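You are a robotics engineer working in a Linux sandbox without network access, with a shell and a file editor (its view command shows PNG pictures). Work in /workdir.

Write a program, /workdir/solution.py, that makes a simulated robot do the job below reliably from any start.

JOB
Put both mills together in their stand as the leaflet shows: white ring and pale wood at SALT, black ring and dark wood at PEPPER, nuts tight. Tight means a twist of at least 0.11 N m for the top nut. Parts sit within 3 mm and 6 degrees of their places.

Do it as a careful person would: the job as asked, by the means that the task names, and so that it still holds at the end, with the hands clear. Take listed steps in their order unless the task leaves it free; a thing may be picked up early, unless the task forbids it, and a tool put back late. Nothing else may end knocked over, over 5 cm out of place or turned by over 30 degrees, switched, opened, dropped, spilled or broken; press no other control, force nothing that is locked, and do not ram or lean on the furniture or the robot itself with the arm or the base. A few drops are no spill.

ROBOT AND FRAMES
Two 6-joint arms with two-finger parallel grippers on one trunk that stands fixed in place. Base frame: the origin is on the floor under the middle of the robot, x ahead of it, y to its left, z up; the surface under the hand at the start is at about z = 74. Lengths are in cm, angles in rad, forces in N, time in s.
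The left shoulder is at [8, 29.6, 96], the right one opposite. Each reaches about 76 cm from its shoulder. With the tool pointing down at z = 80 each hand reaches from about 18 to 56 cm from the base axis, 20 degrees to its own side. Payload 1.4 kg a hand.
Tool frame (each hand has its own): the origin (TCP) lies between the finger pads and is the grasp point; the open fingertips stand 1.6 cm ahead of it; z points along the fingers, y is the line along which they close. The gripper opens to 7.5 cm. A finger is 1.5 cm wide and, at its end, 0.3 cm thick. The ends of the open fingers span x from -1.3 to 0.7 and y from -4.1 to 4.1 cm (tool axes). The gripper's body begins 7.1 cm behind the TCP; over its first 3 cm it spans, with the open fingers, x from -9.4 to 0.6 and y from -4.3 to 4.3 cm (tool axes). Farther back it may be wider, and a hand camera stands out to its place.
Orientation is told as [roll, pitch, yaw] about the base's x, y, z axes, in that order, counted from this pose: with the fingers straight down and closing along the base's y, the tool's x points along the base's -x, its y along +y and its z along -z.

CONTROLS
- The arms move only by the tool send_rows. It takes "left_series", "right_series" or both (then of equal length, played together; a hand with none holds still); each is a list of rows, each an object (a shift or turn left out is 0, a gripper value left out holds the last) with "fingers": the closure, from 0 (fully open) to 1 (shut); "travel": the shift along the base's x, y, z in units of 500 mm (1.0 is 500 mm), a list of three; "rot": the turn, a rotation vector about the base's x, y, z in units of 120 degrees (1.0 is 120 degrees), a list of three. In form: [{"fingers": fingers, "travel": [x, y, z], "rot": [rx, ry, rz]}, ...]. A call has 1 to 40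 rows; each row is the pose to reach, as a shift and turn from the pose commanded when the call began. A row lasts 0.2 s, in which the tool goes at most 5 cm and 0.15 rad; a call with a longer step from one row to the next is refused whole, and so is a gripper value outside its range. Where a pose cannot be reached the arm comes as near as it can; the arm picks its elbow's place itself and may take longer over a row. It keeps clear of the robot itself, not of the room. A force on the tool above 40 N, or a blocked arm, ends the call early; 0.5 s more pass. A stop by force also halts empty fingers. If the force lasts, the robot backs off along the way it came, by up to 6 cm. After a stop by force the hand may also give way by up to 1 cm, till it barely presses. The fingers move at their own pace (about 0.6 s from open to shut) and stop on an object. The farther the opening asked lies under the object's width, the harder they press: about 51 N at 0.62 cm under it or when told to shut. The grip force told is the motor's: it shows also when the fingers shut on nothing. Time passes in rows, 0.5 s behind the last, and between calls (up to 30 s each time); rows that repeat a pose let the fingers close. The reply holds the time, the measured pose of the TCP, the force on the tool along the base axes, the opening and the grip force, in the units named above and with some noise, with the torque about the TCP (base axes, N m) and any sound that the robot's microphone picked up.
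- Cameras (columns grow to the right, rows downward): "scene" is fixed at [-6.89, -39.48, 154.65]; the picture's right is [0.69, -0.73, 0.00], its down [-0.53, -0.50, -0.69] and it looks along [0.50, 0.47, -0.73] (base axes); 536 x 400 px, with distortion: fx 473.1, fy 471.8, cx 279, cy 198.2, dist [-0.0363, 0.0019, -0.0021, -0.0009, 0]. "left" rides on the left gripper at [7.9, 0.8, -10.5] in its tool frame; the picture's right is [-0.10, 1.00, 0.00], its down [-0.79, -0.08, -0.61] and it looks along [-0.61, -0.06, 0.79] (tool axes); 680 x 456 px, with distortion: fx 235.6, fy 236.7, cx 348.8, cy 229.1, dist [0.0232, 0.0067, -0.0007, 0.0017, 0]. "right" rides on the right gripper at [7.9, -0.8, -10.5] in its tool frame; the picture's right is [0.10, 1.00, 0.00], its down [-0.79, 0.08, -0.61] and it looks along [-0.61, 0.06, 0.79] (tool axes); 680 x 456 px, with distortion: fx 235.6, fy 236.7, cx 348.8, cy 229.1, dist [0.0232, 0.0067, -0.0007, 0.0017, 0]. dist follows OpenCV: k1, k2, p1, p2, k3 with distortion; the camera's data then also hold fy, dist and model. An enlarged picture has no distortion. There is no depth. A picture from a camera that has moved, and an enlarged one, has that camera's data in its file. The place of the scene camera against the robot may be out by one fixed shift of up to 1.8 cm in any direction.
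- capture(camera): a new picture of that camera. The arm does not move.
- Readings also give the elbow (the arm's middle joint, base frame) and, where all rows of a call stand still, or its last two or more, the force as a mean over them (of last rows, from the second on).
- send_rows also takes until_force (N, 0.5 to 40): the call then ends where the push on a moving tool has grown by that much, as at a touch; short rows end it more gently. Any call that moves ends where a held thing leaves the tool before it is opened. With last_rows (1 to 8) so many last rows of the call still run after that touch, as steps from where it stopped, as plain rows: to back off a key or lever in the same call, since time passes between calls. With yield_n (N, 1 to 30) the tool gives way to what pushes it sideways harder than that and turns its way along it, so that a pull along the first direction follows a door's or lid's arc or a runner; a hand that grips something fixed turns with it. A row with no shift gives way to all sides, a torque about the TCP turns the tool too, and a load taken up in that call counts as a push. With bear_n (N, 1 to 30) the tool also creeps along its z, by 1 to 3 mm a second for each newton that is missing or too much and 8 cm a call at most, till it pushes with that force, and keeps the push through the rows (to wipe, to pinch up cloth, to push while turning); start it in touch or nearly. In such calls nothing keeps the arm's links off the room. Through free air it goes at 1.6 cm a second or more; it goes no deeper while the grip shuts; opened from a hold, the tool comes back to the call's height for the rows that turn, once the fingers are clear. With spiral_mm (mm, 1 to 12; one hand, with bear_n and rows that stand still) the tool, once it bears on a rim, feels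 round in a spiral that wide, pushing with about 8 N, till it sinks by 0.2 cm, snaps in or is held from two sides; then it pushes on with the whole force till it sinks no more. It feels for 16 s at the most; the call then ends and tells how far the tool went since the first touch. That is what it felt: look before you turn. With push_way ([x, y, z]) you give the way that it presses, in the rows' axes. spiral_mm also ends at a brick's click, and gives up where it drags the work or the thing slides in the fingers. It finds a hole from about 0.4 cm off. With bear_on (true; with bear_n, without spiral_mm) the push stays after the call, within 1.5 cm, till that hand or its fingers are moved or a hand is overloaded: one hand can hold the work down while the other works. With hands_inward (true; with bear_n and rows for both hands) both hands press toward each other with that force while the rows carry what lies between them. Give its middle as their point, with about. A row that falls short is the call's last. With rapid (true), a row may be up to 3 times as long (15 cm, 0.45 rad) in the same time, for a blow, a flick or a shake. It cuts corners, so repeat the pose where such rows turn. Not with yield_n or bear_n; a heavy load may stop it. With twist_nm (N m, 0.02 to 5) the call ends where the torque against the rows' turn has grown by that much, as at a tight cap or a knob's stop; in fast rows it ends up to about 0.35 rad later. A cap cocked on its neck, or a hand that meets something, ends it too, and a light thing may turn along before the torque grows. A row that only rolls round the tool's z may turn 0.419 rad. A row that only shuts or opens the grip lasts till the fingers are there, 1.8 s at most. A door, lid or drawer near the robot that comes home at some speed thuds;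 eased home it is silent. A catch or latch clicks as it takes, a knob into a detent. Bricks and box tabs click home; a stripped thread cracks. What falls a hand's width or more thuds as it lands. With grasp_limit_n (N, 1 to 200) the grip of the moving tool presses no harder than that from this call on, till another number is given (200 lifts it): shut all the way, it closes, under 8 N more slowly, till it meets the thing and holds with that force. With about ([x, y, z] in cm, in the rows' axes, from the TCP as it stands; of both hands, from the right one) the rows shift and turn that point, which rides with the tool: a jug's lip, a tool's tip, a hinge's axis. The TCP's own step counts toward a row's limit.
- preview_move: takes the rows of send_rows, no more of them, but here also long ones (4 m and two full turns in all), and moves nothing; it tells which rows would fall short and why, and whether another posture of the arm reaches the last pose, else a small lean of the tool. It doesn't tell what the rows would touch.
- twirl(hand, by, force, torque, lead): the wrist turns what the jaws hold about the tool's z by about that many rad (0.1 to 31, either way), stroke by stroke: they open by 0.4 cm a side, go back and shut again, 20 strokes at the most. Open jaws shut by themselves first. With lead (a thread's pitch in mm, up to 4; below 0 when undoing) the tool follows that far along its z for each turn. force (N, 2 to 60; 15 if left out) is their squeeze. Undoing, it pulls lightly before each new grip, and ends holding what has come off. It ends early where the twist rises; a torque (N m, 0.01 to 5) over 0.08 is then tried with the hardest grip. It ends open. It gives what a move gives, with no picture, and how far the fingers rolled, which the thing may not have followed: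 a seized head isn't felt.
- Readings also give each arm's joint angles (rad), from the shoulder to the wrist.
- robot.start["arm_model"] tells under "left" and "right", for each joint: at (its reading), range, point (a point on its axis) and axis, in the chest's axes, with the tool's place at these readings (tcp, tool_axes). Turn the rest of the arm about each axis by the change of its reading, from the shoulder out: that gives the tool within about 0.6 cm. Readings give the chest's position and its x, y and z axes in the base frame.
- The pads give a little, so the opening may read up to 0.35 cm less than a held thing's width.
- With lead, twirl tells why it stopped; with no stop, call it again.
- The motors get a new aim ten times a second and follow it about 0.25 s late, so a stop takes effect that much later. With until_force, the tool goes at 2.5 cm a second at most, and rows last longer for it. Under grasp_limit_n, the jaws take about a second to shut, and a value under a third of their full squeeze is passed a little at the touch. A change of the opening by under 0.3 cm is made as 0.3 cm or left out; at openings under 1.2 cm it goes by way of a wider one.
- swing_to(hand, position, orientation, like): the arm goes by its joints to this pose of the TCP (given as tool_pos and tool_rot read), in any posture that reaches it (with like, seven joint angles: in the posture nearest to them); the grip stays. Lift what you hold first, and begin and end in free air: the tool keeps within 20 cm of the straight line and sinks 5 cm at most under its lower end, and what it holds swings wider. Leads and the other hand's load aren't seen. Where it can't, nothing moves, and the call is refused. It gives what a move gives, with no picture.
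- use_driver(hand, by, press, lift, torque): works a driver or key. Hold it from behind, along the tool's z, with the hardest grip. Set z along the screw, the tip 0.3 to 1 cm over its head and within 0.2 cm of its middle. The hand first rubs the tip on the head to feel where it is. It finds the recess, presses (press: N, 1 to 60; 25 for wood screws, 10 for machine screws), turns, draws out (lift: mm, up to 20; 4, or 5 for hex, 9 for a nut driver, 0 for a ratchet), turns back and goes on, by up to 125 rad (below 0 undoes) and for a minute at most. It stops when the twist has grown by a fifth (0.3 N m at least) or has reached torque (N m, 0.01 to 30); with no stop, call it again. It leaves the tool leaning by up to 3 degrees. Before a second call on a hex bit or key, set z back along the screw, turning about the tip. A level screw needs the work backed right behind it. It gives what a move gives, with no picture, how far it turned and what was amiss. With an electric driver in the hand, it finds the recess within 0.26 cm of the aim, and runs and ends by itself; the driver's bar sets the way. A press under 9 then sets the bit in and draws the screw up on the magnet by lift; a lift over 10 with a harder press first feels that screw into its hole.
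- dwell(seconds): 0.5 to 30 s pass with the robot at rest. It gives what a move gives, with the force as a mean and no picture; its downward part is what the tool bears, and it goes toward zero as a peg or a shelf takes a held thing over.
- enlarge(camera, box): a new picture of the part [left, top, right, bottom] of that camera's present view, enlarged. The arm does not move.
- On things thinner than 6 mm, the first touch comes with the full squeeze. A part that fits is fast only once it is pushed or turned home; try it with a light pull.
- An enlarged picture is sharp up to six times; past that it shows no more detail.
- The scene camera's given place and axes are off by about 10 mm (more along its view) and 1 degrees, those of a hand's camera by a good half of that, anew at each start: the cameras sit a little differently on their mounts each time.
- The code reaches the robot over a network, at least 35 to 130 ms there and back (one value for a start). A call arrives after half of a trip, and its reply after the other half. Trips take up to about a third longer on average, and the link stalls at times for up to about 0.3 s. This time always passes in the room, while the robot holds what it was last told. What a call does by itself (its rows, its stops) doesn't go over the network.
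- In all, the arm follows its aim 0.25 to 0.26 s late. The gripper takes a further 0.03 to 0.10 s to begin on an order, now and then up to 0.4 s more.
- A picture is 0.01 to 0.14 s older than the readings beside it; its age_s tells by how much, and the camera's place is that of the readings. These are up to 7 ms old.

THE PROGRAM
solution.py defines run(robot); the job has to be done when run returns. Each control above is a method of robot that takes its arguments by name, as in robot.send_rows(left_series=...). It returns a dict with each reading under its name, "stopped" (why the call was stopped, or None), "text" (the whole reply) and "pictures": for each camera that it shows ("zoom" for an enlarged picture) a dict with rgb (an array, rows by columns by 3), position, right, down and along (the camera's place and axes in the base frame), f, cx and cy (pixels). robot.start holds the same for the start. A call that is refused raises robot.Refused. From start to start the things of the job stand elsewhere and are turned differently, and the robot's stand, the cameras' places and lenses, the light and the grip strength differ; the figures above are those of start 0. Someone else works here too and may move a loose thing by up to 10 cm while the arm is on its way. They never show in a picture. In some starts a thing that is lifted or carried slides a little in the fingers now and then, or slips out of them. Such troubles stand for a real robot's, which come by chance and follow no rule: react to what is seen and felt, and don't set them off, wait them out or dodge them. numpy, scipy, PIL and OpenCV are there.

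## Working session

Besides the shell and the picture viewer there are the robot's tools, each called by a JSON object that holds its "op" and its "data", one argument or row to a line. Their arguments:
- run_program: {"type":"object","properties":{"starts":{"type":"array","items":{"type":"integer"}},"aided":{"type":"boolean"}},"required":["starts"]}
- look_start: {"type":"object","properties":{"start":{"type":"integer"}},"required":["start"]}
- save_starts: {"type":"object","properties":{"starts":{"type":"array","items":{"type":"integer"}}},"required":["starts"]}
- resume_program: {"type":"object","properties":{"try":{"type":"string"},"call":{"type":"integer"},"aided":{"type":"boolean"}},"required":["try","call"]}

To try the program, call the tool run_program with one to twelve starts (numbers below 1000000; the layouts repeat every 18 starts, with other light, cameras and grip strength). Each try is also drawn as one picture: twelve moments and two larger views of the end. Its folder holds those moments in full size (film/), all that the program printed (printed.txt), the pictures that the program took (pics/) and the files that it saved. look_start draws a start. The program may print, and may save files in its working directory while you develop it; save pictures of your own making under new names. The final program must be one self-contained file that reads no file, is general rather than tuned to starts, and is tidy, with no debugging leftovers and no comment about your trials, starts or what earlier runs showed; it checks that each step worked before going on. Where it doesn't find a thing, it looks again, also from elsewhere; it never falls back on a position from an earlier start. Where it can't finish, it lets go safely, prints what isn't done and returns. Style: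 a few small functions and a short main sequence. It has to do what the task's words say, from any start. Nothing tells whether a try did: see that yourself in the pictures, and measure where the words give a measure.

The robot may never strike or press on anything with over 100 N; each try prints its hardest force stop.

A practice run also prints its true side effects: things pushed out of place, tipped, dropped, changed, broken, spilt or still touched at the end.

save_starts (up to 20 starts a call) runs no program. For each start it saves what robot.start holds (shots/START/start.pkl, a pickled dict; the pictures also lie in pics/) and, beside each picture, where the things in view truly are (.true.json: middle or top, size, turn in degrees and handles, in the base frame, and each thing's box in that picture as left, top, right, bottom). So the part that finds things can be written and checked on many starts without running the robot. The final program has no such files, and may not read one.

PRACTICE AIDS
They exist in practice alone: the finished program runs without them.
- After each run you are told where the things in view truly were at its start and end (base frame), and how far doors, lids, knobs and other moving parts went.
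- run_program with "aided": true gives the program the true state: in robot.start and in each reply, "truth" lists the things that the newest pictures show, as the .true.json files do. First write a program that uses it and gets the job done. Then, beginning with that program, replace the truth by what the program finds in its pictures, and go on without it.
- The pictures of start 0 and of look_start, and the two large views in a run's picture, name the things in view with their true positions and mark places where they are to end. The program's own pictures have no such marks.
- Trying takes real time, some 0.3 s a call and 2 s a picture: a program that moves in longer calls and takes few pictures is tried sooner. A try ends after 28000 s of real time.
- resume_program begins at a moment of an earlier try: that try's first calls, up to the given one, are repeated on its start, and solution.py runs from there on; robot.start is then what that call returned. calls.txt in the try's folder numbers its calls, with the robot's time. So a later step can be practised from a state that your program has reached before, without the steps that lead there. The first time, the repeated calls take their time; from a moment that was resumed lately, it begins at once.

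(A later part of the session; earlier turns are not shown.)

```bash
cd /workdir && cat src/90_main.py src/86_fetch.py
```

```text
# ---------------------------------------------------------------- the job

def is_stuck(bench, mill, part, views):
    """Looks for the part on its way down the mill's axis."""
    guesses = [Guess(part.kind.shape, bench.in_mill(mill, height), spread(0.25, 0.25, 0.4, 0.08, 0.08, 0.03))
               for height in np.arange(part.kind.seat + 0.5, part.kind.entry + 0.5)]
    for guess in guesses:
        part.pose = guess.pose
        bench.measure(views, guess)
    best = max(guesses, key=lambda guess: np.mean(guess.qualities))
    part.pose = best.pose
    return min(best.qualities) > Guess.SURE and best.quality > Guess.GOOD


def take_stock(bench, mill):
    """Sees how far the mill has got; the topmost part tells. One that is stuck counts as a loose part."""
    mill.parts = {kind: Part(kind, mill.pale if kind in COLOURED else None, bench.in_mill(mill, kind.seat))
                  for kind in KINDS[:mill.begun]}
    bench.parts = [part for part in bench.parts if norm((part.foot - bench.socket(mill))[:2]) > 2] + list(mill.parts.values())
    for kind, part in reversed(list(mill.parts.items())):
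        span = kind.entry + kind.shape.height - kind.seat
        views = views_of(bench, part.foot + span / 2 * UP, span + 4)
        if not views:
            raise Trouble(f"there is no view of the {mill.name} mill")
        if sits(bench, mill, part, views):
            return
        del mill.parts[kind]
        mill.tight = False
        if is_stuck(bench, mill, part, views):
            return
        bench.parts.remove(part)


def survey(bench):
    """Looks over the table for the leaflet and all the parts; if one is missing, from elsewhere too."""
    views = overview(bench, 0)
    if bench.table is None:
        bench.table = bare_map(views, TABLE + 0.2)
        bench.leaflet = leaflet_in(bench.table)
    recheck_stand(bench, views)
    for mill in bench.mills:
        if mill.begun:
            take_stock(bench, mill)
    bench.parts = [part for part in bench.parts if bench.on_axis(part.foot) or part.stands and likeness(bench, views, part) > 0.66]
    gather(bench, views)
    if bench.missing():
        round_stand = carry(bench.stand, grid([-13, 0, 13], [-8, 8], [-1]))
        gather(bench, overview(bench, 14) + [view for spot in round_stand for view in views_of(bench, spot, 28)])
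    bench.known = True


def free_hands(bench):
    """Puts down what the hands still hold, and takes them away from the things. A nut stays on its spindle."""
    for arm in bench.arms:
        if arm.held and arm.width > arm.held.kind.width / 2:
            foot = arm.part_pose[:3, 3]
            if not (arm.held.kind is NUTS and bench.on_axis(foot) and foot[2] < TIP - 0.1):
                lift(bench, arm)
                put_aside(bench, arm)
        arm.held = None
        if arm.read("gripper_force") > 3:
            arm.relax()
            arm.open_to(arm.width + 2)
        backs = [pose for pose in arm.pose @ shift(z=np.array([-10, -BACK_OFF])) if bench.is_free(arm, pose)]
        if backs and arm.pose[2, 3] < 94:
            bench.try_to_go(arm, backs[0])
        bench.park(arm)


def add_part(bench, mill, kind):
    """Takes a part of that kind to the mill, or one step towards that."""
    parts = [part for part in bench.loose(kind) if part.pale in (None, mill.pale)]
    if not parts:
        mill.begun = len(mill.parts) + 1  # so that it is sought in the mill too
        raise Trouble(f"no {kind.name} for the {mill.name} mill was found")
    for part in parts:
        if not (part.stands or bench.on_axis(part.foot) or inspect(bench, part)):
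            bench.lose(part)
    moves = list(filter(None, (choose(bench, part, mill) for part in parts)))
    moves = moves or list(filter(None, (make_room(bench, part) for part in parts)))
    if not moves:
        pushed = any(nudge(bench, part) for part in parts if not bench.on_axis(part.foot))
        raise Trouble(f"the {kind.name} for the {mill.name} mill " + ("had to be pushed" if pushed else "is out of reach"))
    move = max(moves, key=lambda move: move.score + 2 * (move.place is None))
    if not pick_up(bench, move):
        return
    if move.place is not None:
        set_down(bench, move.arm, [move.place])
    elif not put_in(bench, move.arm, mill):
        put_aside(bench, move.arm)


def next_step(bench):
    """Does the next thing that is to be done, in the leaflet's order. Tells True once all is seen to be done."""
    if bench.stand is None:
        return calibrate(bench)
    if not bench.known:
        free_hands(bench)
        return survey(bench)
    far = [nut for nut in bench.loose(NUTS) if nut.stands and in_reach(bench, nut, nut.pose) < 0]
    for kind in KINDS:
        for mill in bench.mills:
            if kind not in mill.parts:
                return fetch(bench, far[0]) if far and kind not in (SPINDLES, RINGS) else add_part(bench, mill, kind)
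            if kind is NUTS and not mill.tight:
                return screw_on(bench, mill)
    for mill in bench.mills:
        take_stock(bench, mill)
    return all(mill.tight for mill in bench.mills)


def run(robot):
    bench, troubles = Bench(robot), 0
    for arm in bench.arms:
        measure_mount(arm)
    for _ in range(60):
        try:
            if troubles > 10 or next_step(bench):
                break
        except (Trouble, robot.Refused) as trouble:
            print(f"Looking again: {trouble}.")
            bench.known, troubles = False, troubles + 1
    try:
        free_hands(bench)
    except (Trouble, robot.Refused) as trouble:
        print(f"The hands are not clear: {trouble}.")
    for mill in bench.mills:
        lacking = [kind.name for kind in KINDS if kind not in mill.parts] + ["tightening"] * (not mill.tight)
        print(f"The {mill.name} mill " + (f"lacks: {', '.join(lacking)}." if lacking else "is together and tight."))


# ---------------------------------------------------------------- fetching a nut from beyond the fingers' reach

def in_reach(bench, nut, place):
    """How easily the nut could be taken from that place once the other parts are off the table."""
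    obstacles = bench.obstacles([part for part in bench.parts if part is nut or part.kind is not NUTS])
    return max(ease(arm, place[None], grips_of(NUTS.mill_holds), NUTS.opening, obstacles).max() for arm in bench.arms)


def drag_way(start, end):
    """A barrel's poses: down over the point start, along the table to the point end, and up."""
    return shift(*np.transpose([start + 3 * UP, start, (start + end) / 2, end, end + 3 * UP]))


def drag_ease(bench, arm, barrel, nut, end, grips):
    return ease(arm, drag_way(nut.foot, end), grips, BARRELS.opening, bench.obstacles([barrel, nut]))


def drags(bench, nut):
    """Moves that take a barrel so that it can pull the nut to a place where the fingers get at it."""
    grips, takes = grips_of(BARRELS.holds), [(barrel, ease_of_all(bench, barrel, barrel.pose)) for barrel in bench.loose(BARRELS)]
    for length, heading in grid([7, 10, 13], rad(np.arange(90, 271, 15))):
        end = nut.foot + length * np.array([np.cos(heading), np.sin(heading), 0])
        if in_reach(bench, nut, shift(*(end + unit(nut.foot - end) * 2.5))) < 3:
            continue
        for barrel, here in takes:
            room = bench.room_round(barrel, shift(*np.linspace(nut.foot, end, 8).T), [nut])
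            if room[0] > -0.5 and room.min() > min(room[0] - 0.1, 1.2) and room[-1] > 1.2:
                yield Move(bench, barrel, here, np.array([drag_ease(bench, arm, barrel, nut, end, grips) for arm in bench.arms]), end)


def take_off(bench, mill):
    """Takes the topmost part off the mill and puts it aside."""
    part = mill.parts[KINDS[len(mill.parts) - 1]]
    ways = np.array([ease_in(bench, arm, part, mill, grips_of(part.kind.mill_holds)) for arm in bench.arms])
    part.pose = bench.in_mill(mill, part.kind.seat)
    move = Move(bench, part, ways, ways, None)
    if move and pick_up(bench, move):
        mill.parts.popitem()
        put_aside(bench, move.arm)


def fetch(bench, nut):
    """Sets a barrel over the nut like a cup, pulls it closer, and puts the barrel back."""
    if not inspect(bench, nut):
        bench.lose(nut)
    if not nut.stands or in_reach(bench, nut, nut.pose) > 0:
        return
    if not bench.loose(BARRELS):
        return take_off(bench, min(bench.mills, key=lambda mill: len(mill.parts)))
    move = best_of(drags(bench, nut))
    if not move:
        raise Trouble("the nut is out of reach")
    arm, barrel, home = move.arm, move.part, move.part.pose
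    if not pick_up(bench, move):
        return
    table = drag_ease(bench, arm, barrel, nut, move.place, arm.in_hand[None])[0]
    if table.max() > 0:
        way = drag_way(nut.foot, move.place) @ spin(2, TURNS[table.argmax()])
        bench.go(arm, arm.holding(way[0]))
        check_grip(bench, arm)
        arm.settle(arm.holding(way[0]), arm.in_hand[:3, 3], 0.15)
        above = lower(arm, shift(z=-0.5) @ way[1]) - 0.5
        if above < 0.8:
            arm.move(arm.holding(shift(z=above + 0.1) @ way[3]), 0.5, touching=True)
            nut.pose = shift(*(move.place + 0.85 * unit(nut.foot - move.place)))
        arm.move(shift(z=3) @ arm.pose, 0.6)
    set_down(bench, arm, [home, *free_places(bench, barrel, home[:3, 3])])


# ---------------------------------------------------------------- pushing a part that no hand can take

def pushes(bench, arm, part, step):
    """The ways, best first, on which the shut fingers go down behind the part and push it by the step."""
    shape, balls, body = part.kind.shape, hand_balls(0), placed_balls(part.pose, part.kind.balls)
    back, rise, pan, tilt, roll = np.random.default_rng(0).uniform(
        [0.6, 0, -0.9, 0, -1.8], [2 + shape.height / shape.radius / 2, 0.8, 0.9, 1.5, 1.8], (3000, 5)).T
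    tips = np.r_[part.heart[:2], body[:, 2].min()] + shape.radius * (rise[:, None] * UP - back[:, None] * unit(step))
    tools = hand_pose(tips, np.arctan2(*(part.heart - SHOULDERS[arm.side])[1::-1]) + pan, tilt) @ spin(2, roll)
    starts = tools[:, None] @ shift(z=-Fingers.TIP - np.array([BACK_OFF, 2, 0]))
    ways = np.concatenate([starts, shift(*np.outer(step, [0.3, 0.6, 1])) @ starts[:, 2:]], 1)
    usable = (joint_room(arm, ways)[1].min(1) > -0.2) & (tips[:, 2] > TABLE + 0.4)
    ways, scores = ways[usable], -(back + 2 * rise + 0.2 * abs(roll))[usable]
    if not len(ways):
        return ways
    gaps = np.minimum(clearance(arm, ways, balls, bench.obstacles([part])).min(1),
                      Obstacles([], [], body).distance(placed_balls(ways[:, :3], balls)).min(1))
    order = np.argsort(-scores - np.minimum(gaps, 1.2))
    return ways[order[gaps[order] > 0.45]]


def helpful_steps(bench, part):
    """The steps along the table, best first, that are clear for the part and end where a hand can take it."""
    steps = []
    for length, heading in grid([7, 11, 15], rad(np.arange(0, 360, 15))):
        step = length * np.array([np.cos(heading), np.sin(heading), 0])
        places = shift(*np.outer(step, np.linspace(0, 1, 8))) @ part.pose
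        room = bench.room_round(part, places)
        if room.min() > min(room[0] - 0.3, 1):
            steps.append((ease_of_all(bench, part, places[-2]).max() - 0.08 * length, step))
    return [step for score, step in sorted(steps, key=lambda entry: -entry[0]) if score > 0]


def nudge(bench, part):
    """Pushes the part towards a place where a hand can take it; tells whether there was a way to."""
    for step, arm in product(helpful_steps(bench, part), bench.arms):
        for way in pushes(bench, arm, part, step)[:1]:
            bench.park(arm.other)
            arm.open_to(0)
            bench.go(arm, way[0])
            arm.move(way[2])
            arm.move(way[-1], 0.5, touching=True)
            arm.move(shift(*step - 2 * unit(step)) @ way[0])
            part.pose = shift(*step - unit(step)) @ part.pose
            return True
    return False
```

```bash
cd /workdir && cat src/74_survey.py src/80_handle.py
```

```text
# ---------------------------------------------------------------- finding things on the table

SURVEY = ((-40, 30, 99, 5), (-32, 45, 99, 20), (0, 45, 99, 20), (5, 26, 99, 4), (32, 45, 99, 20), (55, 26, 99, 4))
CELL = 0.5
CELLS = np.dstack(np.meshgrid(np.arange(0, 115, CELL), np.arange(-90, 90, CELL)))


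def glance(bench, arm, place):
    """Two pictures of the table from one of the survey's places."""
    bench.park(arm.other)
    there = bench.try_to_go(arm, over_table(arm, *place))
    return [arm.enlarge(np.array([across, 0.0]), 0.544) for across in (0.3, 0.71) if there]


def overview(bench, turn):
    """Pictures from all of the survey's places, swung outward by so many more degrees."""
    return [view for arm in bench.arms for place in np.add(SURVEY, (turn, 0, 0, 0)) for view in glance(bench, arm, place)]


def bare_map(views, z):
    """For each cell at that height: from 1 where all the views show the table behind it to -1 where none does."""
    total, count = np.zeros((2, *CELLS.shape[:2]), np.float32)
    for view in views:
        pixels = view.project(np.dstack([CELLS, np.full(CELLS.shape[:2], z)]))
        total += view.shows(pixels) * (1 - 2 * sample(view.covered(), pixels))
        count += view.shows(pixels)
    return total / np.maximum(count, 1)


def match(bare, inside, outside, yaws):
    """Where on the map the points inside are covered and those outside are bare: score up to 1, and pose."""
    best, half = (-1.0, None), int(norm(outside, axis=1).max() / CELL) + 1
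    for yaw in yaws:
        pattern = np.zeros((2 * half + 1, 2 * half + 1), np.float32)
        for points, weight in ((inside, -0.5), (outside, 0.5)):
            columns, rows = (points @ spin(2, yaw)[:2, :2].T / CELL + half).round().astype(int).T
            np.add.at(pattern, (rows, columns), weight / len(points))
        _, score, _, (column, row) = cv2.minMaxLoc(cv2.filter2D(bare, -1, pattern, borderType=cv2.BORDER_CONSTANT))
        if score > best[0]:
            best = score, upright(np.r_[CELLS[row, column], TABLE], yaw)
    return best


def stand_in(views):
    """The stand's rough pose if the views show it, else None."""
    points = grid(np.arange(-14, 14.1, 0.5), np.arange(-8, 8.1, 0.5))
    beyond = (abs(points) - STAND.HALF).max(1)
    score, pose = match(bare_map(views, TABLE + STAND.HEIGHT), points[beyond < -0.6], points[beyond > 1.2], rad(np.arange(0, 180, 5)))
    return shift(z=STAND.HEIGHT) @ pose if score > 0.6 else None


def find_stand(bench):
    """Looks for the stand; returns the arm that sees it, and its pose either way round."""
    for place in SURVEY:
        for arm in bench.arms:
            rough = stand_in(glance(bench, arm, place))
            if rough is None:
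                continue
            view = arm.look(rough[:3, 3], 24)
            fit = fit_stand(view, rough, spread([1.5] * 3, 0.05, 0.05, 0.07))[0]
            if fit.quality > 0.72 and fit.visible > 0.85:
                return arm, upright(view.at_height(view.project(fit.pose[None, :3, 3]), rough[2, 3])[0], yaw_of(fit.pose))
    raise Trouble("the stand was not found")


def calibrate(bench):
    """Finds the stand and measures both arms against it."""
    finder, stand = find_stand(bench)
    calibration = Calibration(bench.arms, stand)
    calibration.observe(finder)
    for arm in (finder, finder.other):
        bench.park(arm.other)
        seen = 0
        for pose in calibration_poses(arm, calibration.stand()[:3, 3], 14):
            seen += seen < 8 and bench.try_to_go(arm, pose) and calibration.observe(arm)
        if seen < 5:
            raise Trouble(f"the {arm.side} camera did not see enough of the stand")
        arm.table_tint = np.median(calibration.tints[arm.side], 0)
    bench.stand = calibration.stand() @ spin(2, np.pi * (calibration.votes < 0))


def leaflet_in(bare):
    """The leaflet, which leans back from a straight foot, as a convex block."""
    face = grid(np.arange(0.5, 6, 0.5), np.arange(-20, 20.1, 0.5))
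    front = grid(np.arange(-4, -0.9, 0.5), np.arange(-22, 22.1, 1.0))
    sides = grid(np.arange(-2, 3, 0.5), np.r_[-25:-21.9:0.25, 22:25.1:0.25])
    score, foot = match(bare, face, np.vstack([front, sides]), rad(np.arange(-75, 76, 3)))
    if score < 0.5:
        return NO_LEAFLET
    slope = (foot @ spin(1, rad(25)))[:3, 0]
    return np.vstack([block(foot @ shift(9.5, 0, 13), (10, 21.5, 14)), np.r_[-slope, 0.5 - slope @ foot[:3, 3]]])


def patches(bench, view):
    """The patches in the view that are neither the table nor a known thing: their middles and areas (cm2)."""
    mask = view.covered().astype(np.uint8)
    for points in bench.outlines():
        if carry(inv(view.pose), points)[:, 2].min() > 1:
            cv2.fillConvexPoly(mask, cv2.convexHull(view.project(points).astype(np.int32)), 0)
    mask = cv2.morphologyEx(mask, cv2.MORPH_OPEN, np.ones((3, 3)))
    _, _, boxes, middles = cv2.connectedComponentsWithStats(cv2.morphologyEx(mask, cv2.MORPH_CLOSE, np.ones((5, 5))))
    whole = view.shows(boxes[:, :2], 1) & view.shows(boxes[:, :2] + boxes[:, 2:4], 1)
    sights, depths = view.at_height(middles, TABLE + 1.5) - view.eye, 1 / norm(view.rays(middles), axis=1)
    areas = boxes[:, 4] * (norm(sights, axis=1) / view.f) ** 2 * depths ** 3
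    keep = whole & (areas > 0.6) & (areas < 70) & (norm(sights, axis=1) < 70)
    return list(zip(middles[keep], areas[keep]))


def best_views(views, point, count):
    showing = [view for view in views if view.shows(view.project(point[None]), 25)[0]]
    return sorted(showing, key=lambda view: norm(view.eye - point))[:count]


def is_pale(view, guess):
    """Whether the part's side that faces the camera is brighter than a dark part would be."""
    toward = carry(inv(guess.pose), view.eye[None])[0]
    angles = np.arctan2(toward[1], toward[0]) + np.linspace(-0.9, 0.9, 7)
    heights = np.linspace(0.3, 0.95, 6) * guess.shape.height
    points = [[r * np.cos(a), r * np.sin(a), z] for z, r in zip(heights, np.interp(heights, *guess.shape.profile.T[::-1]))
              for a in angles]
    colours = sample(view.rgb, view.project(carry(guess.pose, np.array([points]))))
    return np.median(tints(colours)[..., 2]) - view.table_tint[2] > -0.7


def ways_to_rest(bench, shape, view, pixel, heights=(0,)):
    """Guesses for a shape that rests on the table or the stand, upright first. Its heart shows round that pixel or,
    if it lies, a point of its axis at one of the heights over its heart."""
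    for rest in shape.rests():
        lies = abs(rest[2, 2]) < 0.97
        for yaw, height in grid(rad(np.arange(0, 360, 30)), heights) if lies else [(0, 0)]:
            point = carry(spin(2, yaw) @ rest, (shape.heart + height * UP)[None])[0]
            low, high = (np.r_[(view.at_height(pixel[None], point[2] + z)[0] - point)[:2], z] for z in (0, STAND.HEIGHT))
            yield resting(shape, upright(high if bench.over_stand(high) else low, yaw) @ rest,
                          0.2 + 0.3 * shape.radius + 0.1 * lies * shape.height)


def levelled(bench, part):
    """The nearest pose in which the part rests flat, unless it may lean on something."""
    if not part.stands and bench.room_round(part, part.pose) < 0.5:
        return part.pose
    rest = min(part.kind.shape.rests(), key=lambda T: abs(T[2, 2] - part.pose[2, 2]))
    place = np.r_[part.heart[:2], STAND.HEIGHT * bench.over_stand(part.heart)]
    return spun_like(upright(place, np.arctan2(*part.pose[1::-1, 2])) @ rest, part.pose)


def likeness(bench, views, part):
    """Measures a part in the views that show it best; tells how well its outline was met there."""
    guess = resting(part.kind.shape, levelled(bench, part), 0.25)
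    bench.measure(best_views(views, part.middle, 4), guess)
    part.pose = guess.pose
    return np.mean(sorted(guess.qualities or [0])[-2:]) + 0.04 * guess.pose[2, 2]


def identify(bench, views, view, middle, area, fallen):
    """The missing part that makes that patch of the view, or None. fallen lets it lie in any way."""
    guesses = []
    for kind in bench.missing():
        if not 0.15 - 0.1 * fallen < area / (2 * kind.shape.radius * min(kind.shape.height + 1, 4 * kind.shape.radius)) < 1.8:
            continue
        ways = ways_to_rest(bench, kind.shape, view, middle, (0, 4, 8) if kind is SPINDLES else (0,))
        for guess in islice(ways, None if fallen else 1):
            bench.measure([view], guess)
            guesses.append((guess.quality, kind, guess))
    best = (Guess.MET if fallen else 0.64, None)
    for quality, kind, guess in sorted(guesses, key=lambda entry: -entry[0])[:4]:
        if quality > Guess.MET:
            part = Part(kind, is_pale(view, guess) if kind in COLOURED else None, guess.pose)
            best = max(best, ((2 * likeness(bench, views, part) + quality) / 3, part), key=lambda entry: entry[0])
    return best[1]


def new_part(bench, views, fallen, tried):
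    """A missing part that the views show, or None; tried collects the patches that have been looked into."""
    found = [(view, middle, area, view.at_height(middle[None], TABLE + 1.5)[0])
             for view in views for middle, area in patches(bench, view)]
    for view, middle, area, spot in sorted(found, key=lambda patch: norm(patch[3] - patch[0].eye)):
        near = [seen for seen, place in tried if norm(place - spot) < 2]
        if view in near or len(near) > 2:
            continue
        tried.append((view, spot))
        part = identify(bench, views, view, middle, area, fallen)
        if part and bench.is_new(part) and (not fallen or inspect(bench, part)):
            return part
    return None


def gather(bench, views):
    """Adds the missing parts that the views show to the bench, first those that stand."""
    for fallen in (False, True):
        tried = []
        while bench.missing() and (part := new_part(bench, views, fallen, tried)):
            bench.parts.append(part)


def recheck_stand(bench, views):
    """Makes sure that the stand is where it was, or finds where it has gone."""
    for pose, play in ((bench.stand, 0.2), (stand_in(views), 1.0)):
        if pose is not None:
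            turn = wrap(yaw_of(pose) - yaw_of(bench.stand), np.pi)
            guess = Guess(STAND, upright(pose[:3, 3], yaw_of(bench.stand) + turn), spread(play, play, 0.01, 1e-4, 1e-4, play / 12))
            bench.measure(best_views(views, guess.middle, 4), guess)
            if guess.quality > Guess.MET:
                bench.stand = guess.pose if norm(guess.middle - bench.stand[:3, 3]) > 0.4 else bench.stand
                return
    raise Trouble("the stand is gone")


# ---------------------------------------------------------------- looking at parts

def look_at(arm, part, margin=3.0):
    return arm.look(part.middle, max(part.kind.shape.height, 2 * part.kind.shape.radius) + margin)


def watch(bench, arm, points, work=None):
    """Takes the hand to where its camera sees the points; if the other hand is to go through the poses work,
    from their side and out of their way. Tells whether it got there."""
    aim, distance, dip, pan, nod = np.random.default_rng(0).uniform(
        [-np.pi, 22, 0.05, -0.25, -0.45], [np.pi, 48, 0.9, 0.25, -0.1], (8000, 5)).T
    eyes = np.mean(points, 0) - distance[:, None] * np.c_[np.cos(aim) * np.cos(dip), np.sin(aim) * np.cos(dip), -np.sin(dip)]
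    tools = hand_pose(eyes, aim + pan, np.pi / 2 - dip - rad(37.5) - nod) @ shift(*-arm.mount[:3, 3])
    q, room = joint_room(arm, tools)
    score, usable = -distance / 15 - (dip / 0.6) ** 2, (room > 1) & (tools[:, 2, 3] > 92)
    if work is not None:
        score -= ((abs(wrap(aim - np.arctan2(work[0, 1, 2], work[0, 0, 2]))) - np.pi / 2) / 0.5) ** 2
    best = np.flatnonzero(usable)[np.argsort(-score[usable])[:250]]
    if not len(best):
        return False
    busy = (arm.other, arm.other.pose if work is None else work)
    gaps = clearance(arm, tools[best], hand_balls(arm.width), bench.obstacles(arm_at=busy), q[best])
    sights = np.concatenate([p + unit(eyes[best] - p)[:, None] * np.arange(4.0, 20)[:, None] for p in points], 1)
    hidden = np.minimum(bench.obstacles().distance(np.pad(sights, ((0, 0), (0, 0), (0, 1)))) - 1, 0)
    order = np.argsort(-(score[best] + 1.5 * np.minimum(gaps - 5, 0) + 2 * hidden))
    return any(bench.try_to_go(arm, tools[best[k]]) for k in order[gaps[order] > 2.5][:12:3])


def views_of(bench, point, size):
    """Pictures of the point, one from each hand that can get a view of it, the nearer first."""
    views = []
    for arm in sorted(bench.arms, key=lambda arm: norm(point - SHOULDERS[arm.side])):
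        bench.park(arm.other)
        if watch(bench, arm, [point]):
            views.append(arm.look(point, size))
    return views


def locate(bench, part, views, play, anyhow):
    """Measures a part that may be off by about play and, with anyhow, may rest in another way than was thought.
    Tells how well its outline was met."""
    near = ([resting(part.kind.shape, part.pose, doubt, anyhow)] for doubt in (play, 2 * play + 0.2))
    others = ways_to_rest(bench, part.kind.shape, views[0], views[0].project(part.heart[None])[0]) if anyhow else ()
    best = bench.best_guess(views, *near, others)
    part.pose = spun_like(best.pose, part.pose)
    return best.quality


def inspect(bench, part):
    """Measures a part from both sides; tells whether it is really there."""
    views = views_of(bench, part.middle, 2 * part.kind.shape.radius + part.kind.shape.height + 5)
    there = bool(views) and locate(bench, part, views, 0.6, True) > Guess.SURE
    part.pose = levelled(bench, part)
    return there


def in_fingers(arm, play, slide=0.0, swing=0.0):
    """A guess for the held part, slid along its axis and swung between the pads by so much, give or take play."""
    pivot = arm.pose @ shift(*arm.hold.point)
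    arm.held.pose = arm.part_pose
    pose = pivot @ spin(1, swing) @ inv(pivot) @ arm.part_pose @ shift(z=slide)
    turns = (play / 8, 0.045 if arm.held.kind is NUTS else play / 3, play / 8)
    return Guess(arm.held.kind.shape, pose, loose(pose, pivot, (play, 0.1, play), turns))


def check_grip(bench, arm, *watchers):
    """Measures how the part lies in the fingers. A nut's outline is the same whether it leans towards the camera or
    away from it, so that a swing has to be seen by the other hand too."""
    part, height = arm.held, arm.held.kind.shape.height
    part.pose = arm.part_pose
    swings = [0] if part.kind is NUTS and not watchers else rad(np.arange(-36, 37, 12))
    wild = (in_fingers(arm, 0.4, *change) for change in grid(np.arange(-1.0 * (height // 4), height // 4 + 1), swings))
    views = [look_at(hand, part, 3.5 + 0.25 * height) for hand in (arm, *watchers)]
    best = bench.best_guess(views, [in_fingers(arm, 0.15)], [in_fingers(arm, 0.6)], wild)
    if best.qualities[0] < 0.6 or abs(arm.width - part.kind.width) > 0.75:
        raise Trouble(f"the {part.kind.name} is not properly in the hand")
    part.pose, arm.in_hand = best.pose, inv(arm.pose) @ best.pose


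def find_square(arm):
    """Measures how the square foot of the held spindle is turned. It mirrors the table, so that it shows faintly."""
    for _ in range(3):
        pose = arm.part_pose
        view = arm.look(pose[:3, 3], 6)
        fits = [Fit(view, SPINDLE.foot, pose @ spin(2, turn), spread([0.03] * 3, 0.002, 0.002, 0.08), view.fingers)
                for turn in rad(np.arange(-45, 45, 10))]
        best = max(fits, key=lambda fit: fit.quality)
        rivals = [fit.quality for fit in fits if abs(wrap(yaw_of(fit.pose) - yaw_of(best.pose), np.pi / 2)) > 0.15]
        if best.quality > max(rivals) + 0.15:
            arm.in_hand = arm.in_hand @ spin(2, yaw_of(inv(pose) @ best.pose))
            return
        arm.move(shift(z=1.0) @ arm.pose)
    raise Trouble("the spindle's foot was not made out")


# ---------------------------------------------------------------- picking up and setting down

def lift(bench, arm):
    """Lifts the held part off the table, or straight up out of a mill."""
    foot = arm.part_pose[:3, 3]
    arm.move(shift(z=max(arm.held.kind.entry + 2 - foot[2], 0) if bench.on_axis(foot) else LIFT) @ arm.pose, 0.8)


def pick_up(bench, move):
    """Closes in on the part, looking at it, and takes it. Tells False if it turns out to need another move."""
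    arm, part, release, axis = move.arm, move.part, inv(move.grip), move.part.pose[:3, 2]
    least = 0.35 if part.kind is NUTS and not part.stands else 0.6  # a fallen nut's flanks mirror the table
    bench.park(arm.other)
    arm.open_to(part.kind.opening)
    for back, play in ((14, 0.8), (BACK_OFF, 0.5), (4.0, 0.2), (1.2, 0.12)):
        goal = part.pose @ release @ shift(z=-back)
        if back < BACK_OFF:
            arm.move(goal)
        elif back == BACK_OFF or bench.is_free(arm, goal):
            bench.go(arm, goal)
        else:
            continue
        if locate(bench, part, [look_at(arm, part, 3 + 6 * play)], play, part.stands) < least:
            bench.lose(part)
        awkward = back >= BACK_OFF and ease_at(bench, arm, part, shift(z=0.2) @ part.pose, move.grip[None])[0, 0] < 0
        if awkward or axis @ part.pose[:3, 2] < np.cos(rad(15)):
            arm.move(arm.pose @ shift(z=min(back - BACK_OFF, 0)))
            return False
    arm.move(part.pose @ release)
    arm.settle(part.pose @ release, move.hold.point, 0.12)
    arm.grip(part.kind.force)
    arm.held, arm.hold, arm.in_hand = part, move.hold, inv(arm.pose) @ part.pose
    lift(bench, arm)
    check_grip(bench, arm)
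    return True


def lower(arm, place):
    """Lowers the held part straight down to the place; tells how far above it something stopped it."""
    above = arm.part_pose[2, 3] - place[2, 3]
    while above > 0.1:
        arm.move(arm.holding(shift(z=max(above - 1.5, -0.3)) @ place), 0.5, touching=True)
        before, above = above, arm.part_pose[2, 3] - place[2, 3]
        if above > before - 0.1:
            break
    return above


def let_go(arm):
    arm.relax()
    arm.held.pose = arm.part_pose
    arm.open_to(arm.held.kind.opening)
    arm.held = None
    arm.move(arm.pose @ shift(z=-BACK_OFF))


def set_down(bench, arm, places):
    """Puts the held part on the table, at the first of the places that the hand gets to."""
    part = arm.held
    for place in places:
        table = ease_at(bench, arm, part, place, arm.in_hand[None])[0]
        place = place @ spin(2, TURNS[table.argmax()])
        if table.max() > 0 and bench.room_round(part, place) > 0.8 and bench.try_to_go(arm, arm.holding(shift(z=LIFT) @ place)):
            lower(arm, shift(z=-0.3) @ place)
            let_go(arm)
            part.pose = place
            return
    raise Trouble(f"there is no place for the {part.kind.name}")


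def put_aside(bench, arm):
    """Stands the held part on a free spot near by, or else lays it there."""
    set_down(bench, arm, [place for lying in (False, True) for place in free_places(bench, arm.held, arm.part_pose[:3, 3], lying)])
```

```bash
cd /workdir && cat src/84_mill.py src/60_parts.py src/70_bench.py
```

```text
# ---------------------------------------------------------------- putting parts into a mill

def landmarks(bench, mill, kind):
    """Guesses for what shows where a part of this kind goes in, the telling one first, and that point on it."""
    if kind is SPINDLES:
        return [Guess(STAND, bench.stand, spread([0.1] * 3, [0.002] * 3))], mill.socket
    below = {BARRELS: [RINGS], HEADS: [SPINDLES, BARRELS], NUTS: [HEADS]}[kind]
    guesses = []
    for part in map(mill.parts.get, below):
        lean = 0.012 if part.kind is SPINDLES else 0.008
        guesses.append(Guess(part.kind.shape, part.pose, spread(0.1, 0.1, 0.1, lean, lean, 0.01), 0.6 if part.kind is SPINDLES else None))
    return guesses, UP * (kind.gate - below[0].seat)


def find_gate(bench, hands, mill, gate):
    """Looks from the hands at the held part and at the place where it goes in; returns that place."""
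    arm, kind = hands[0], hands[0].held.kind
    size = {SPINDLES: 9, BARRELS: 13, HEADS: 12, NUTS: 9}[kind]
    middle = gate + UP * {SPINDLES: 1.5, BARRELS: 3.5, HEADS: -1.0, NUTS: -1.5}[kind]
    held, (marks, point) = in_fingers(arm, 0.12), landmarks(bench, mill, kind)
    bench.measure([hand.look(middle, size) for hand in hands], held, *marks)
    if marks[0].quality < Guess.MET:
        raise Trouble(f"the place for the {kind.name} was not seen")
    arm.in_hand = inv(arm.pose) @ held.pose
    if min(held.qualities) < 0.6:
        check_grip(bench, *hands)
    return carry(marks[0].pose, point[None])[0]


def shoulder_turn(arm, point, depth):
    """The turn of the joints that lowers the point by the shoulder alone, which strays least."""
    return np.array([0, depth / (norm(point[:2] - SHOULDERS[arm.side][:2]) - 2), 0, 0, 0, 0])


def enter(bench, hands, mill, yaw):
    """Pecks till the held part has gone into its close fit; returns where that is."""
    arm, kind = hands[0], hands[0].held.kind
    gate = np.r_[bench.socket(mill)[:2], kind.gate]

    def over(height):
        return arm.pose_at(arm.joints_for(arm.holding(upright(gate, yaw))) - shoulder_turn(arm, gate, height))

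    for attempt in range(10):
        arm.move(over(0.9))
        if attempt % 3 == 2:
            check_grip(bench, *hands)
        arm.settle(over(0.7), arm.in_hand[:3, 3], 0.12)
        gate = find_gate(bench, hands, mill, gate)
        arm.settle(over(0.6), arm.in_hand[:3, 3], 0.05)
        for depth in (arm.part_pose[2, 3] - gate[2] + 0.6, 0.7):
            arm.drive(arm.joints + np.outer([0.4, 0.7, 1], shoulder_turn(arm, gate, depth)), touching=True)
            if arm.part_pose[2, 3] < gate[2] - 0.3:
                return gate
    raise Trouble(f"the {kind.name} would not go in")


def push_home(arm, place):
    """Lowers the held part to its place. Where it catches, it is raised a little and goes down again circling."""
    angles = np.linspace(0, 2.5 * np.pi, 11)[1:]
    radii = 0.5 * (angles < angles[-1])
    circling = shift(radii * np.cos(angles), radii * np.sin(angles), -np.minimum(0.4 * angles, 1.5))
    for _ in range(4):
        above = lower(arm, place)
        if above < 0.35:
            return
        clear = shift(z=above + 0.45) @ place
        arm.move(arm.holding(clear))
        arm.settle(arm.holding(clear), arm.in_hand[:3, 3], 0.08)
        arm.follow(arm.holding(circling @ clear), touching=True)
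    raise Trouble(f"the {arm.held.kind.name} would not go home")


def put_in(bench, arm, mill):
    """Puts the held part into the mill. Tells False if the hand can't, the way that it holds the part."""
    part, kind = arm.held, arm.held.kind
    if kind is SPINDLES:
        find_square(arm)
    table = ease_in(bench, arm, part, mill, arm.in_hand[None])[0]
    turn = table[::QUARTER].argmax() * QUARTER if kind is SPINDLES else table.argmax()
    if table[turn] < 0:
        return False
    axis, yaw, low = bench.socket(mill)[:2], yaw_of(bench.stand) + TURNS[turn], lowest(kind, arm.in_hand)

    def at(height):
        return shift(*axis, height) @ spin(2, yaw)

    bench.go(arm, arm.holding(at(kind.entry + 2)))
    mill.begun = len(mill.parts) + 1
    work = arm.holding(at(np.linspace(kind.entry + 2, low, 3)))
    watched = kind.gate and watch(bench, arm.other, at(np.array([kind.gate + 0.5, kind.gate - 0.5]))[:, :3, 3], work)
    hands = [arm, arm.other] if watched else [arm]
    check_grip(bench, arm)
    if kind.entry != kind.gate:
        arm.move(arm.holding(at(kind.entry + 1)))
        arm.settle(arm.holding(at(kind.entry + 1)), arm.in_hand[:3, 3], 0.15)
        push_home(arm, at(kind.gate + 1.5 if kind.gate else low + 0.3))
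    if kind.gate:
        axis = enter(bench, hands, mill, yaw)[:2]
    if kind is NUTS:
        hands = [arm]
        bench.park(arm.other)
        run = clockwise_run(nut_ease(bench, arm, mill, arm.in_hand[None]))[0, turn]
        stroke(arm, at(arm.part_pose[2, 3]), TURNS[:max(run, 2)])
    elif kind.gate:
        push_home(arm, at(low))
    let_go(arm)
    part.pose = at(part.foot[2] if kind is NUTS else kind.seat)
    if not sits(bench, mill, part, [look_at(hand, part) for hand in hands]):
        raise Trouble(f"the {kind.name} does not sit right")
    mill.parts[kind] = part
    return True


def sits(bench, mill, part, views):
    """Measures a part that is on the mill's axis, and tells whether it is home; a nut may still be on its way."""
    lean = 0.01 if part.kind in (HEADS, NUTS) else 0.03
    guess = Guess(part.kind.shape, part.pose, spread(0.12, 0.12, 0.45, lean, lean, 0.03))
    bench.measure(views, guess)
    off = guess.pose[:3, 3] - bench.in_mill(mill, part.kind.seat)[:3, 3]
    home = (guess.quality > Guess.SURE and norm(off[:2]) < 0.6 and guess.pose[2, 2] > np.cos(rad(5))
            and -0.45 < off[2] < (1.2 if part.kind is NUTS else 0.45))
    if part.kind is NUTS or not home:
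        part.pose = guess.pose
    return home


# ---------------------------------------------------------------- screwing the nuts on

TIGHT, SCREW_GRIP, NUT_OPENING = 0.2, 30, 3.6


def nut_ease(bench, arm, mill, grips):
    way = bench.in_mill(mill, np.array([TIP, NUTS.seat]))
    return ease(arm, way, grips, NUTS.opening, bench.obstacles([arm.held, *mill.parts.values()]))


def stroke(arm, start, turns):
    """Turns the nut clockwise from its pose start, pressing lightly; tells whether the twist rose to TIGHT."""
    return arm.follow(arm.holding(shift(z=-0.15) @ start @ spin(2, -turns[1:])), touching=True, twist_nm=TIGHT) == "twist"


def gap_under_nut(bench, arm, mill):
    """Measures the nut and the head; returns how far they are apart."""
    head, nut = mill.parts[HEADS], mill.parts[NUTS]
    for play in (0.1, 0.4):
        guesses = [Guess(part.kind.shape, part.pose, spread([play] * 3, [0.012] * 3)) for part in (nut, head)]
        bench.measure([arm.look(nut.foot - UP, 9)], *guesses)
        if min(guess.quality for guess in guesses) > Guess.MET:
            nut.pose, head.pose = (guess.pose for guess in guesses)
            return nut.foot[2] - head.foot[2] - HEAD.height
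        arm.link.call("dwell", seconds=1.5)
    mill.begun = KINDS.index(NUTS)
    raise Trouble("the nut is not on its spindle")


def screw_on(bench, mill):
    """Turns the nut stroke by stroke till it is down on the head and the twist has risen twice running."""
    nut, grips = mill.parts[NUTS], grips_of(NUTS.mill_holds)
    tables = np.array([nut_ease(bench, arm, mill, grips) for arm in bench.arms])
    runs = clockwise_run(tables - 3.0)
    scores = runs - np.array([[hold.cost] for hold in NUTS.mill_holds]) * 6 + 0.1 * tables
    side, choice, turn = np.unravel_index(scores.argmax(), scores.shape)
    arm, hold, turns = bench.arms[side], NUTS.mill_holds[choice], TURNS[:runs[side, choice, turn]]
    if len(turns) < 4:
        raise Trouble("no hand can turn the nut")
    yaw, arm.in_hand, idle, stops = yaw_of(bench.stand) + TURNS[turn], hold.pose, 0, 0
    bench.park(arm.other)
    arm.open_to(NUT_OPENING)
    bench.go(arm, arm.holding(upright(nut.foot, yaw)) @ shift(z=-BACK_OFF))
    gap_under_nut(bench, arm, mill)
    arm.move(arm.holding(upright(nut.foot, yaw)))
    for _ in range(int(rad(3300) / turns[-1])):
        gap = gap_under_nut(bench, arm, mill)
        start, idle = upright(nut.foot, yaw), idle + (gap < -0.05)
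        arm.settle(arm.holding(start), hold.point, 0.12)
        arm.grip(SCREW_GRIP if idle < 5 else 1.5 * SCREW_GRIP)
        gripped = abs(arm.width - NUTS.width) < 0.25
        stops = stops + 1 if gripped and stroke(arm, start, turns) and gap < 0.1 else 0
        mill.tight = stops == 2
        arm.relax()
        arm.open_to(NUT_OPENING)
        if mill.tight:
            break
        turned = wrap(yaw - yaw_of(arm.part_pose) - np.pi / 2) + np.pi / 2
        arm.follow(arm.holding(start @ spin(2, -np.linspace(turned, 0, 12)[1:])))
    arm.move(arm.pose @ shift(z=-BACK_OFF))
    if not mill.tight:
        raise Trouble("the nut does not get tight")


# ---------------------------------------------------------------- the parts and the ways to hold them

class Hold:
    """A way to hold a part: at a height over its foot, by a point of the tool, with the fingers at an angle to its
    axis (0 is from its top) and the camera towards its foot unless flipped. pose is the part's in the tool's frame."""

    def __init__(self, height, point, angle, flip, cost):
        self.point, self.cost = np.array(point), cost
        self.pose = inv(hand_pose(UP * height, 0.0, rad(angle)) @ spin(2, flip) @ shift(*-self.point))


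class Kind:
    """A kind of part. It goes into the mill with the main hold, where it is so wide, at one of the angles, the best
    first; the spare holds are for a part that lies or is far away. Three heights of its foot in the mill: at entry
    it meets the mill, at gate it has to go into a close fit, and at seat it is home."""

    def __init__(self, name, shape, force, width, main, angles, spares, entry, gate, seat):
        self.name, self.shape, self.force, self.entry, self.gate, self.seat = name, shape, force, entry, gate, seat
        self.width, self.opening = width, FULL_OPENING if width > 4 else width + 2.4
        heights = np.linspace(0, shape.height, int(shape.height / 0.8) + 1)
        self.balls = np.array([[0, 0, z, np.interp(z, *shape.profile.T[::-1])] for z in heights])
        self.mill_holds = [Hold(*main, angle, 0.0, 0.1 * rank) for rank, angle in enumerate(angles)]
        spares = [main] + [(height, (0, 0, depth)) for height, depth in spares]
        others = [Hold(*place, angle, flip, 0.6 + 0.15 * rank + 0.003 * angle) for rank, place in enumerate(spares)
                  for flip in (0.0, np.pi) for angle in (20, 35, 45, 52, 60, 68, 76, 90, 105, 120, 128, 135, 145, 160)]
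        self.holds = self.mill_holds + [hold for hold in others if self.clears_palm(hold)]

    def clears_palm(self, hold):
        x, _, z = carry(hold.pose, self.balls[:, :3]).T
        return not np.any((z < Fingers.BASE + 0.4) & (x > -9.8) & (x < 1.0))


TIP = 90.4
KINDS = SPINDLES, RINGS, BARRELS, HEADS, NUTS = (
    Kind("spindle", SPINDLE, 30, 0.5, (9.5, (-0.2, 0, 0.3)), (40, 30, 50, 20, 58), [(4.5, 0.9), (7, 1.1), (11, 1.2)], 76.0, 76.0, 75.2),
    Kind("ring", RING, 15, 3.65, (1.2, (0, 0, 1.0)), (45, 38, 30, 49), [(0.4, 1.0)], TIP, None, 76.3),
    Kind("barrel", BARREL, 30, 4.7, (8.8, (-0.4, 0, 0)), (45, 52, 38, 58, 30, 20), [(8.7, 0.9), (5.5, 0.9), (1.2, 0.9)], TIP, 77.9, 76.0),
    Kind("head", HEAD, 25, 5.1, (2.3, (-0.2, 0, 0.4)), (38, 45, 30, 20, 50), [(3.3, 1.1), (1.9, 1.0)], TIP, TIP, 85.0),
    Kind("nut", NUT, 20, 2.07, (1.25, (0, 0, 0.9)), (25, 32, 18, 38, 44, 48, 60, 70), [(0.65, 1.0), (1.0, 1.15)], TIP, TIP, 89.4))
COLOURED = (RINGS, BARRELS, HEADS)


class Part:
    """A part, with the pose of its foot; pale is None for those that are alike in both mills."""

    def __init__(self, kind, pale, pose):
        self.kind, self.pale, self.pose = kind, pale, pose

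    @property
    def foot(self):
        return self.pose[:3, 3]

    @property
    def middle(self):
        return carry(self.pose, self.kind.shape.middle[None])[0]

    @property
    def heart(self):
        return carry(self.pose, self.kind.shape.heart[None])[0]

    @property
    def stands(self):
        return self.pose[2, 2] > 0.97

    def posts(self):
        if not self.stands:
            balls = placed_balls(self.pose, self.kind.balls)
            return [[x, y, r, z + r] for x, y, z, r in balls[np.r_[1:len(balls):2, -1]]]
        x, y, z = self.foot
        if self.kind is SPINDLES:
            return [[x, y, 1.75, z + 2.9], [x, y, 0.4, z + SPINDLE.height]]
        return [[x, y, self.kind.shape.radius, z + self.kind.shape.height]]


def resting(shape, pose, play, may_lean=True):
    """A guess for a shape at rest that may have been shifted by about play, and turned if it lies."""
    turn = 0 if abs(pose[2, 2]) > 0.97 else min(play, 0.7)
    lean = turn * may_lean
    turns = (0.003 + 0.09 * lean, 0.003 + 0.09 * lean, 0.03 + 0.2 * turn)
    return Guess(shape, pose, loose(pose, shift(*carry(pose, shape.heart[None])[0]), (play, play, 0.08 + 0.3 * lean), turns))


# ---------------------------------------------------------------- the bench

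class Mill:
    """parts are those seen to be in it; begun tells how many may be."""

    def __init__(self, name, pale, socket):
        self.name, self.pale, self.socket = name, pale, socket
        self.parts, self.begun, self.tight = {}, 0, False


NO_LEAFLET = block(shift(100, 0, TABLE), (20, 100, 27))


class Bench:
    """The robot and all that is known about the things on the table."""

    def __init__(self, robot):
        self.link = Link(robot)
        self.arms, self.mills = self.link.arms, [Mill("salt", True, SOCKETS[0]), Mill("pepper", False, SOCKETS[1])]
        self.parts, self.stand, self.leaflet, self.table, self.known = [], None, NO_LEAFLET, None, False

    def socket(self, mill):
        return carry(self.stand, mill.socket[None])[0]

    def in_mill(self, mill, height):
        """The pose of a part in the mill with its foot at that height."""
        return shift(*self.socket(mill)[:2], height) @ spin(2, yaw_of(self.stand))

    def on_axis(self, point):
        return any(norm((self.socket(mill) - point)[:2]) < 1.5 for mill in self.mills)

    def over_stand(self, point):
        return np.all(abs(carry(inv(self.stand), point[None])[0, :2]) < STAND.HALF)

    def unheld(self):
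        return [part for part in self.parts if all(part is not arm.held for arm in self.arms)]

    def loose(self, kind):
        return [part for part in self.parts if part.kind is kind and all(part is not mill.parts.get(kind) for mill in self.mills)]

    def missing(self):
        return [kind for kind in KINDS if sum(part.kind is kind for part in self.parts) < len(self.mills)]

    def lose(self, part):
        self.parts.remove(part)
        raise Trouble(f"the {part.kind.name} is not where it was")

    def is_new(self, part):
        twins = [known for known in self.parts if known.kind is part.kind and known.pale == part.pale]
        apart = all(norm(known.middle - part.middle) > 1.8 for known in self.parts) and self.room_round(part, part.pose) > -1.7
        return len(twins) < 1 + (part.pale is None) and apart

    def outlines(self):
        """For each known thing, points whose hull holds it."""
        corners, circle = grid([-1, 1], [-1, 1], [-1, 1]), carry(spin(2, rad(np.arange(0, 360, 45))), np.eye(3)[:1])[:, 0]
        things = [carry(self.stand @ shift(z=-1), corners * np.r_[np.add(STAND.HALF, 0.4), 1.2])]
        if self.leaflet is not NO_LEAFLET:
            inner = np.linalg.lstsq(self.leaflet[:6, :3], self.leaflet[:6, 3], rcond=None)[0] + self.leaflet[0, :3] * 5 - UP * 8
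            things.append(HalfspaceIntersection(self.leaflet * [1, 1, 1, -1], inner).intersections)
        for part in self.parts:
            profile = part.kind.shape.profile
            for piece in (profile[:7], profile[7:]) if part.kind is SPINDLES else (profile,):
                things.append(carry(part.pose, np.vstack([(r + 0.5) * circle + (z + up) * UP for r, z in piece for up in (-0.3, 0.3)])))
        return things

    def obstacles(self, without=(), arm_at=None):
        """The things on the table, and the arm and its poses given as arm_at."""
        balls = []
        if arm_at:
            arm, poses = arm_at[0], np.reshape(arm_at[1], (-1, 4, 4))
            hand = np.array([[0, 0, -1, 4.5], [-4.4, 0, -8, 7.5], [-4.4, 0, -16, 4.5], [7, 0, -11.4, 3.5]])
            if arm.held:
                hand = np.vstack([hand, placed_balls(arm.in_hand, arm.held.kind.balls[::2])])
            balls = np.concatenate([arm_balls(arm.side, joint_angles(arm.side, poses)[0]), placed_balls(poses, hand)], 1)
        if self.table is None:
            return Obstacles(TRUNK, [self.leaflet, block(shift(50, 0, TABLE), (80, 100, 16))], balls)
        posts = [post for part in self.unheld() if part not in without for post in part.posts()]
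        return Obstacles(TRUNK + posts, [BEAM, self.leaflet, block(self.stand @ shift(z=-1), (*STAND.HALF, 1))], balls)

    def is_free(self, arm, pose):
        """Whether the empty hand can be at that pose."""
        q, room = joint_room(arm, pose)
        return room > 0.3 and clearance(arm, pose, hand_balls(arm.width), self.obstacles(), q) > 1.5

    def room_round(self, part, places, without=()):
        return self.obstacles([part, *without]).distance(placed_balls(places, part.kind.balls), table=False)

    def try_to_go(self, arm, goal):
        balls = hand_balls(arm.width)
        if arm.held:
            balls = np.vstack([balls, placed_balls(arm.in_hand, arm.held.kind.balls[1:])])
        return travel(arm, goal, balls, self.obstacles(arm_at=(arm.other, arm.other.pose)))

    def go(self, arm, goal):
        if not self.try_to_go(arm, goal):
            self.try_to_go(arm.other, parking(arm.other))
            if not self.try_to_go(arm, goal):
                raise Trouble(f"the {arm.side} arm did not get through")

    def park(self, arm):
        if norm(displacement(arm.pose, parking(arm))[:3]) > 3:
            self.go(arm, parking(arm))

    def hiders(self, view, guess):
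        """The fingers and the other parts, which may stand in the way of the view."""
        others = [part for part in self.parts if view.shows(view.project(part.middle[None]), -300)[0]
                  and not (part.kind.shape is guess.shape and norm(part.middle - guess.middle) < 2)]
        return view.fingers + [(part.kind.shape, part.pose) for part in others]

    def measure(self, views, *guesses):
        measure(views, guesses, self.hiders)

    def best_guess(self, views, *rounds):
        """The guess that fits the views best. Each round's are wilder than the last one's and have to fit clearly
        better; beyond the second round they are only tried while none is good."""
        best, score = None, -1.0
        for rank, guesses in enumerate(rounds):
            for guess in guesses if rank < 2 or min(best.qualities) < Guess.GOOD else ():
                self.measure(views, guess)
                if min(guess.qualities) - 0.03 * rank ** 2 > score:
                    best, score = guess, min(guess.qualities) - 0.03 * rank ** 2
        return best


def over_table(arm, outward, reach, z, tilt):
    """The tool's pose at that reach from the shoulder, swung outward by so many degrees."""
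    heading = rad(outward) * np.sign(SHOULDERS[arm.side][1])
    return hand_pose(np.r_[SHOULDERS[arm.side][:2] + reach * np.array([np.cos(heading), np.sin(heading)]), z],
                     heading, rad(tilt))


def parking(arm):
    return over_table(arm, 45, 30, 101, 12)
```

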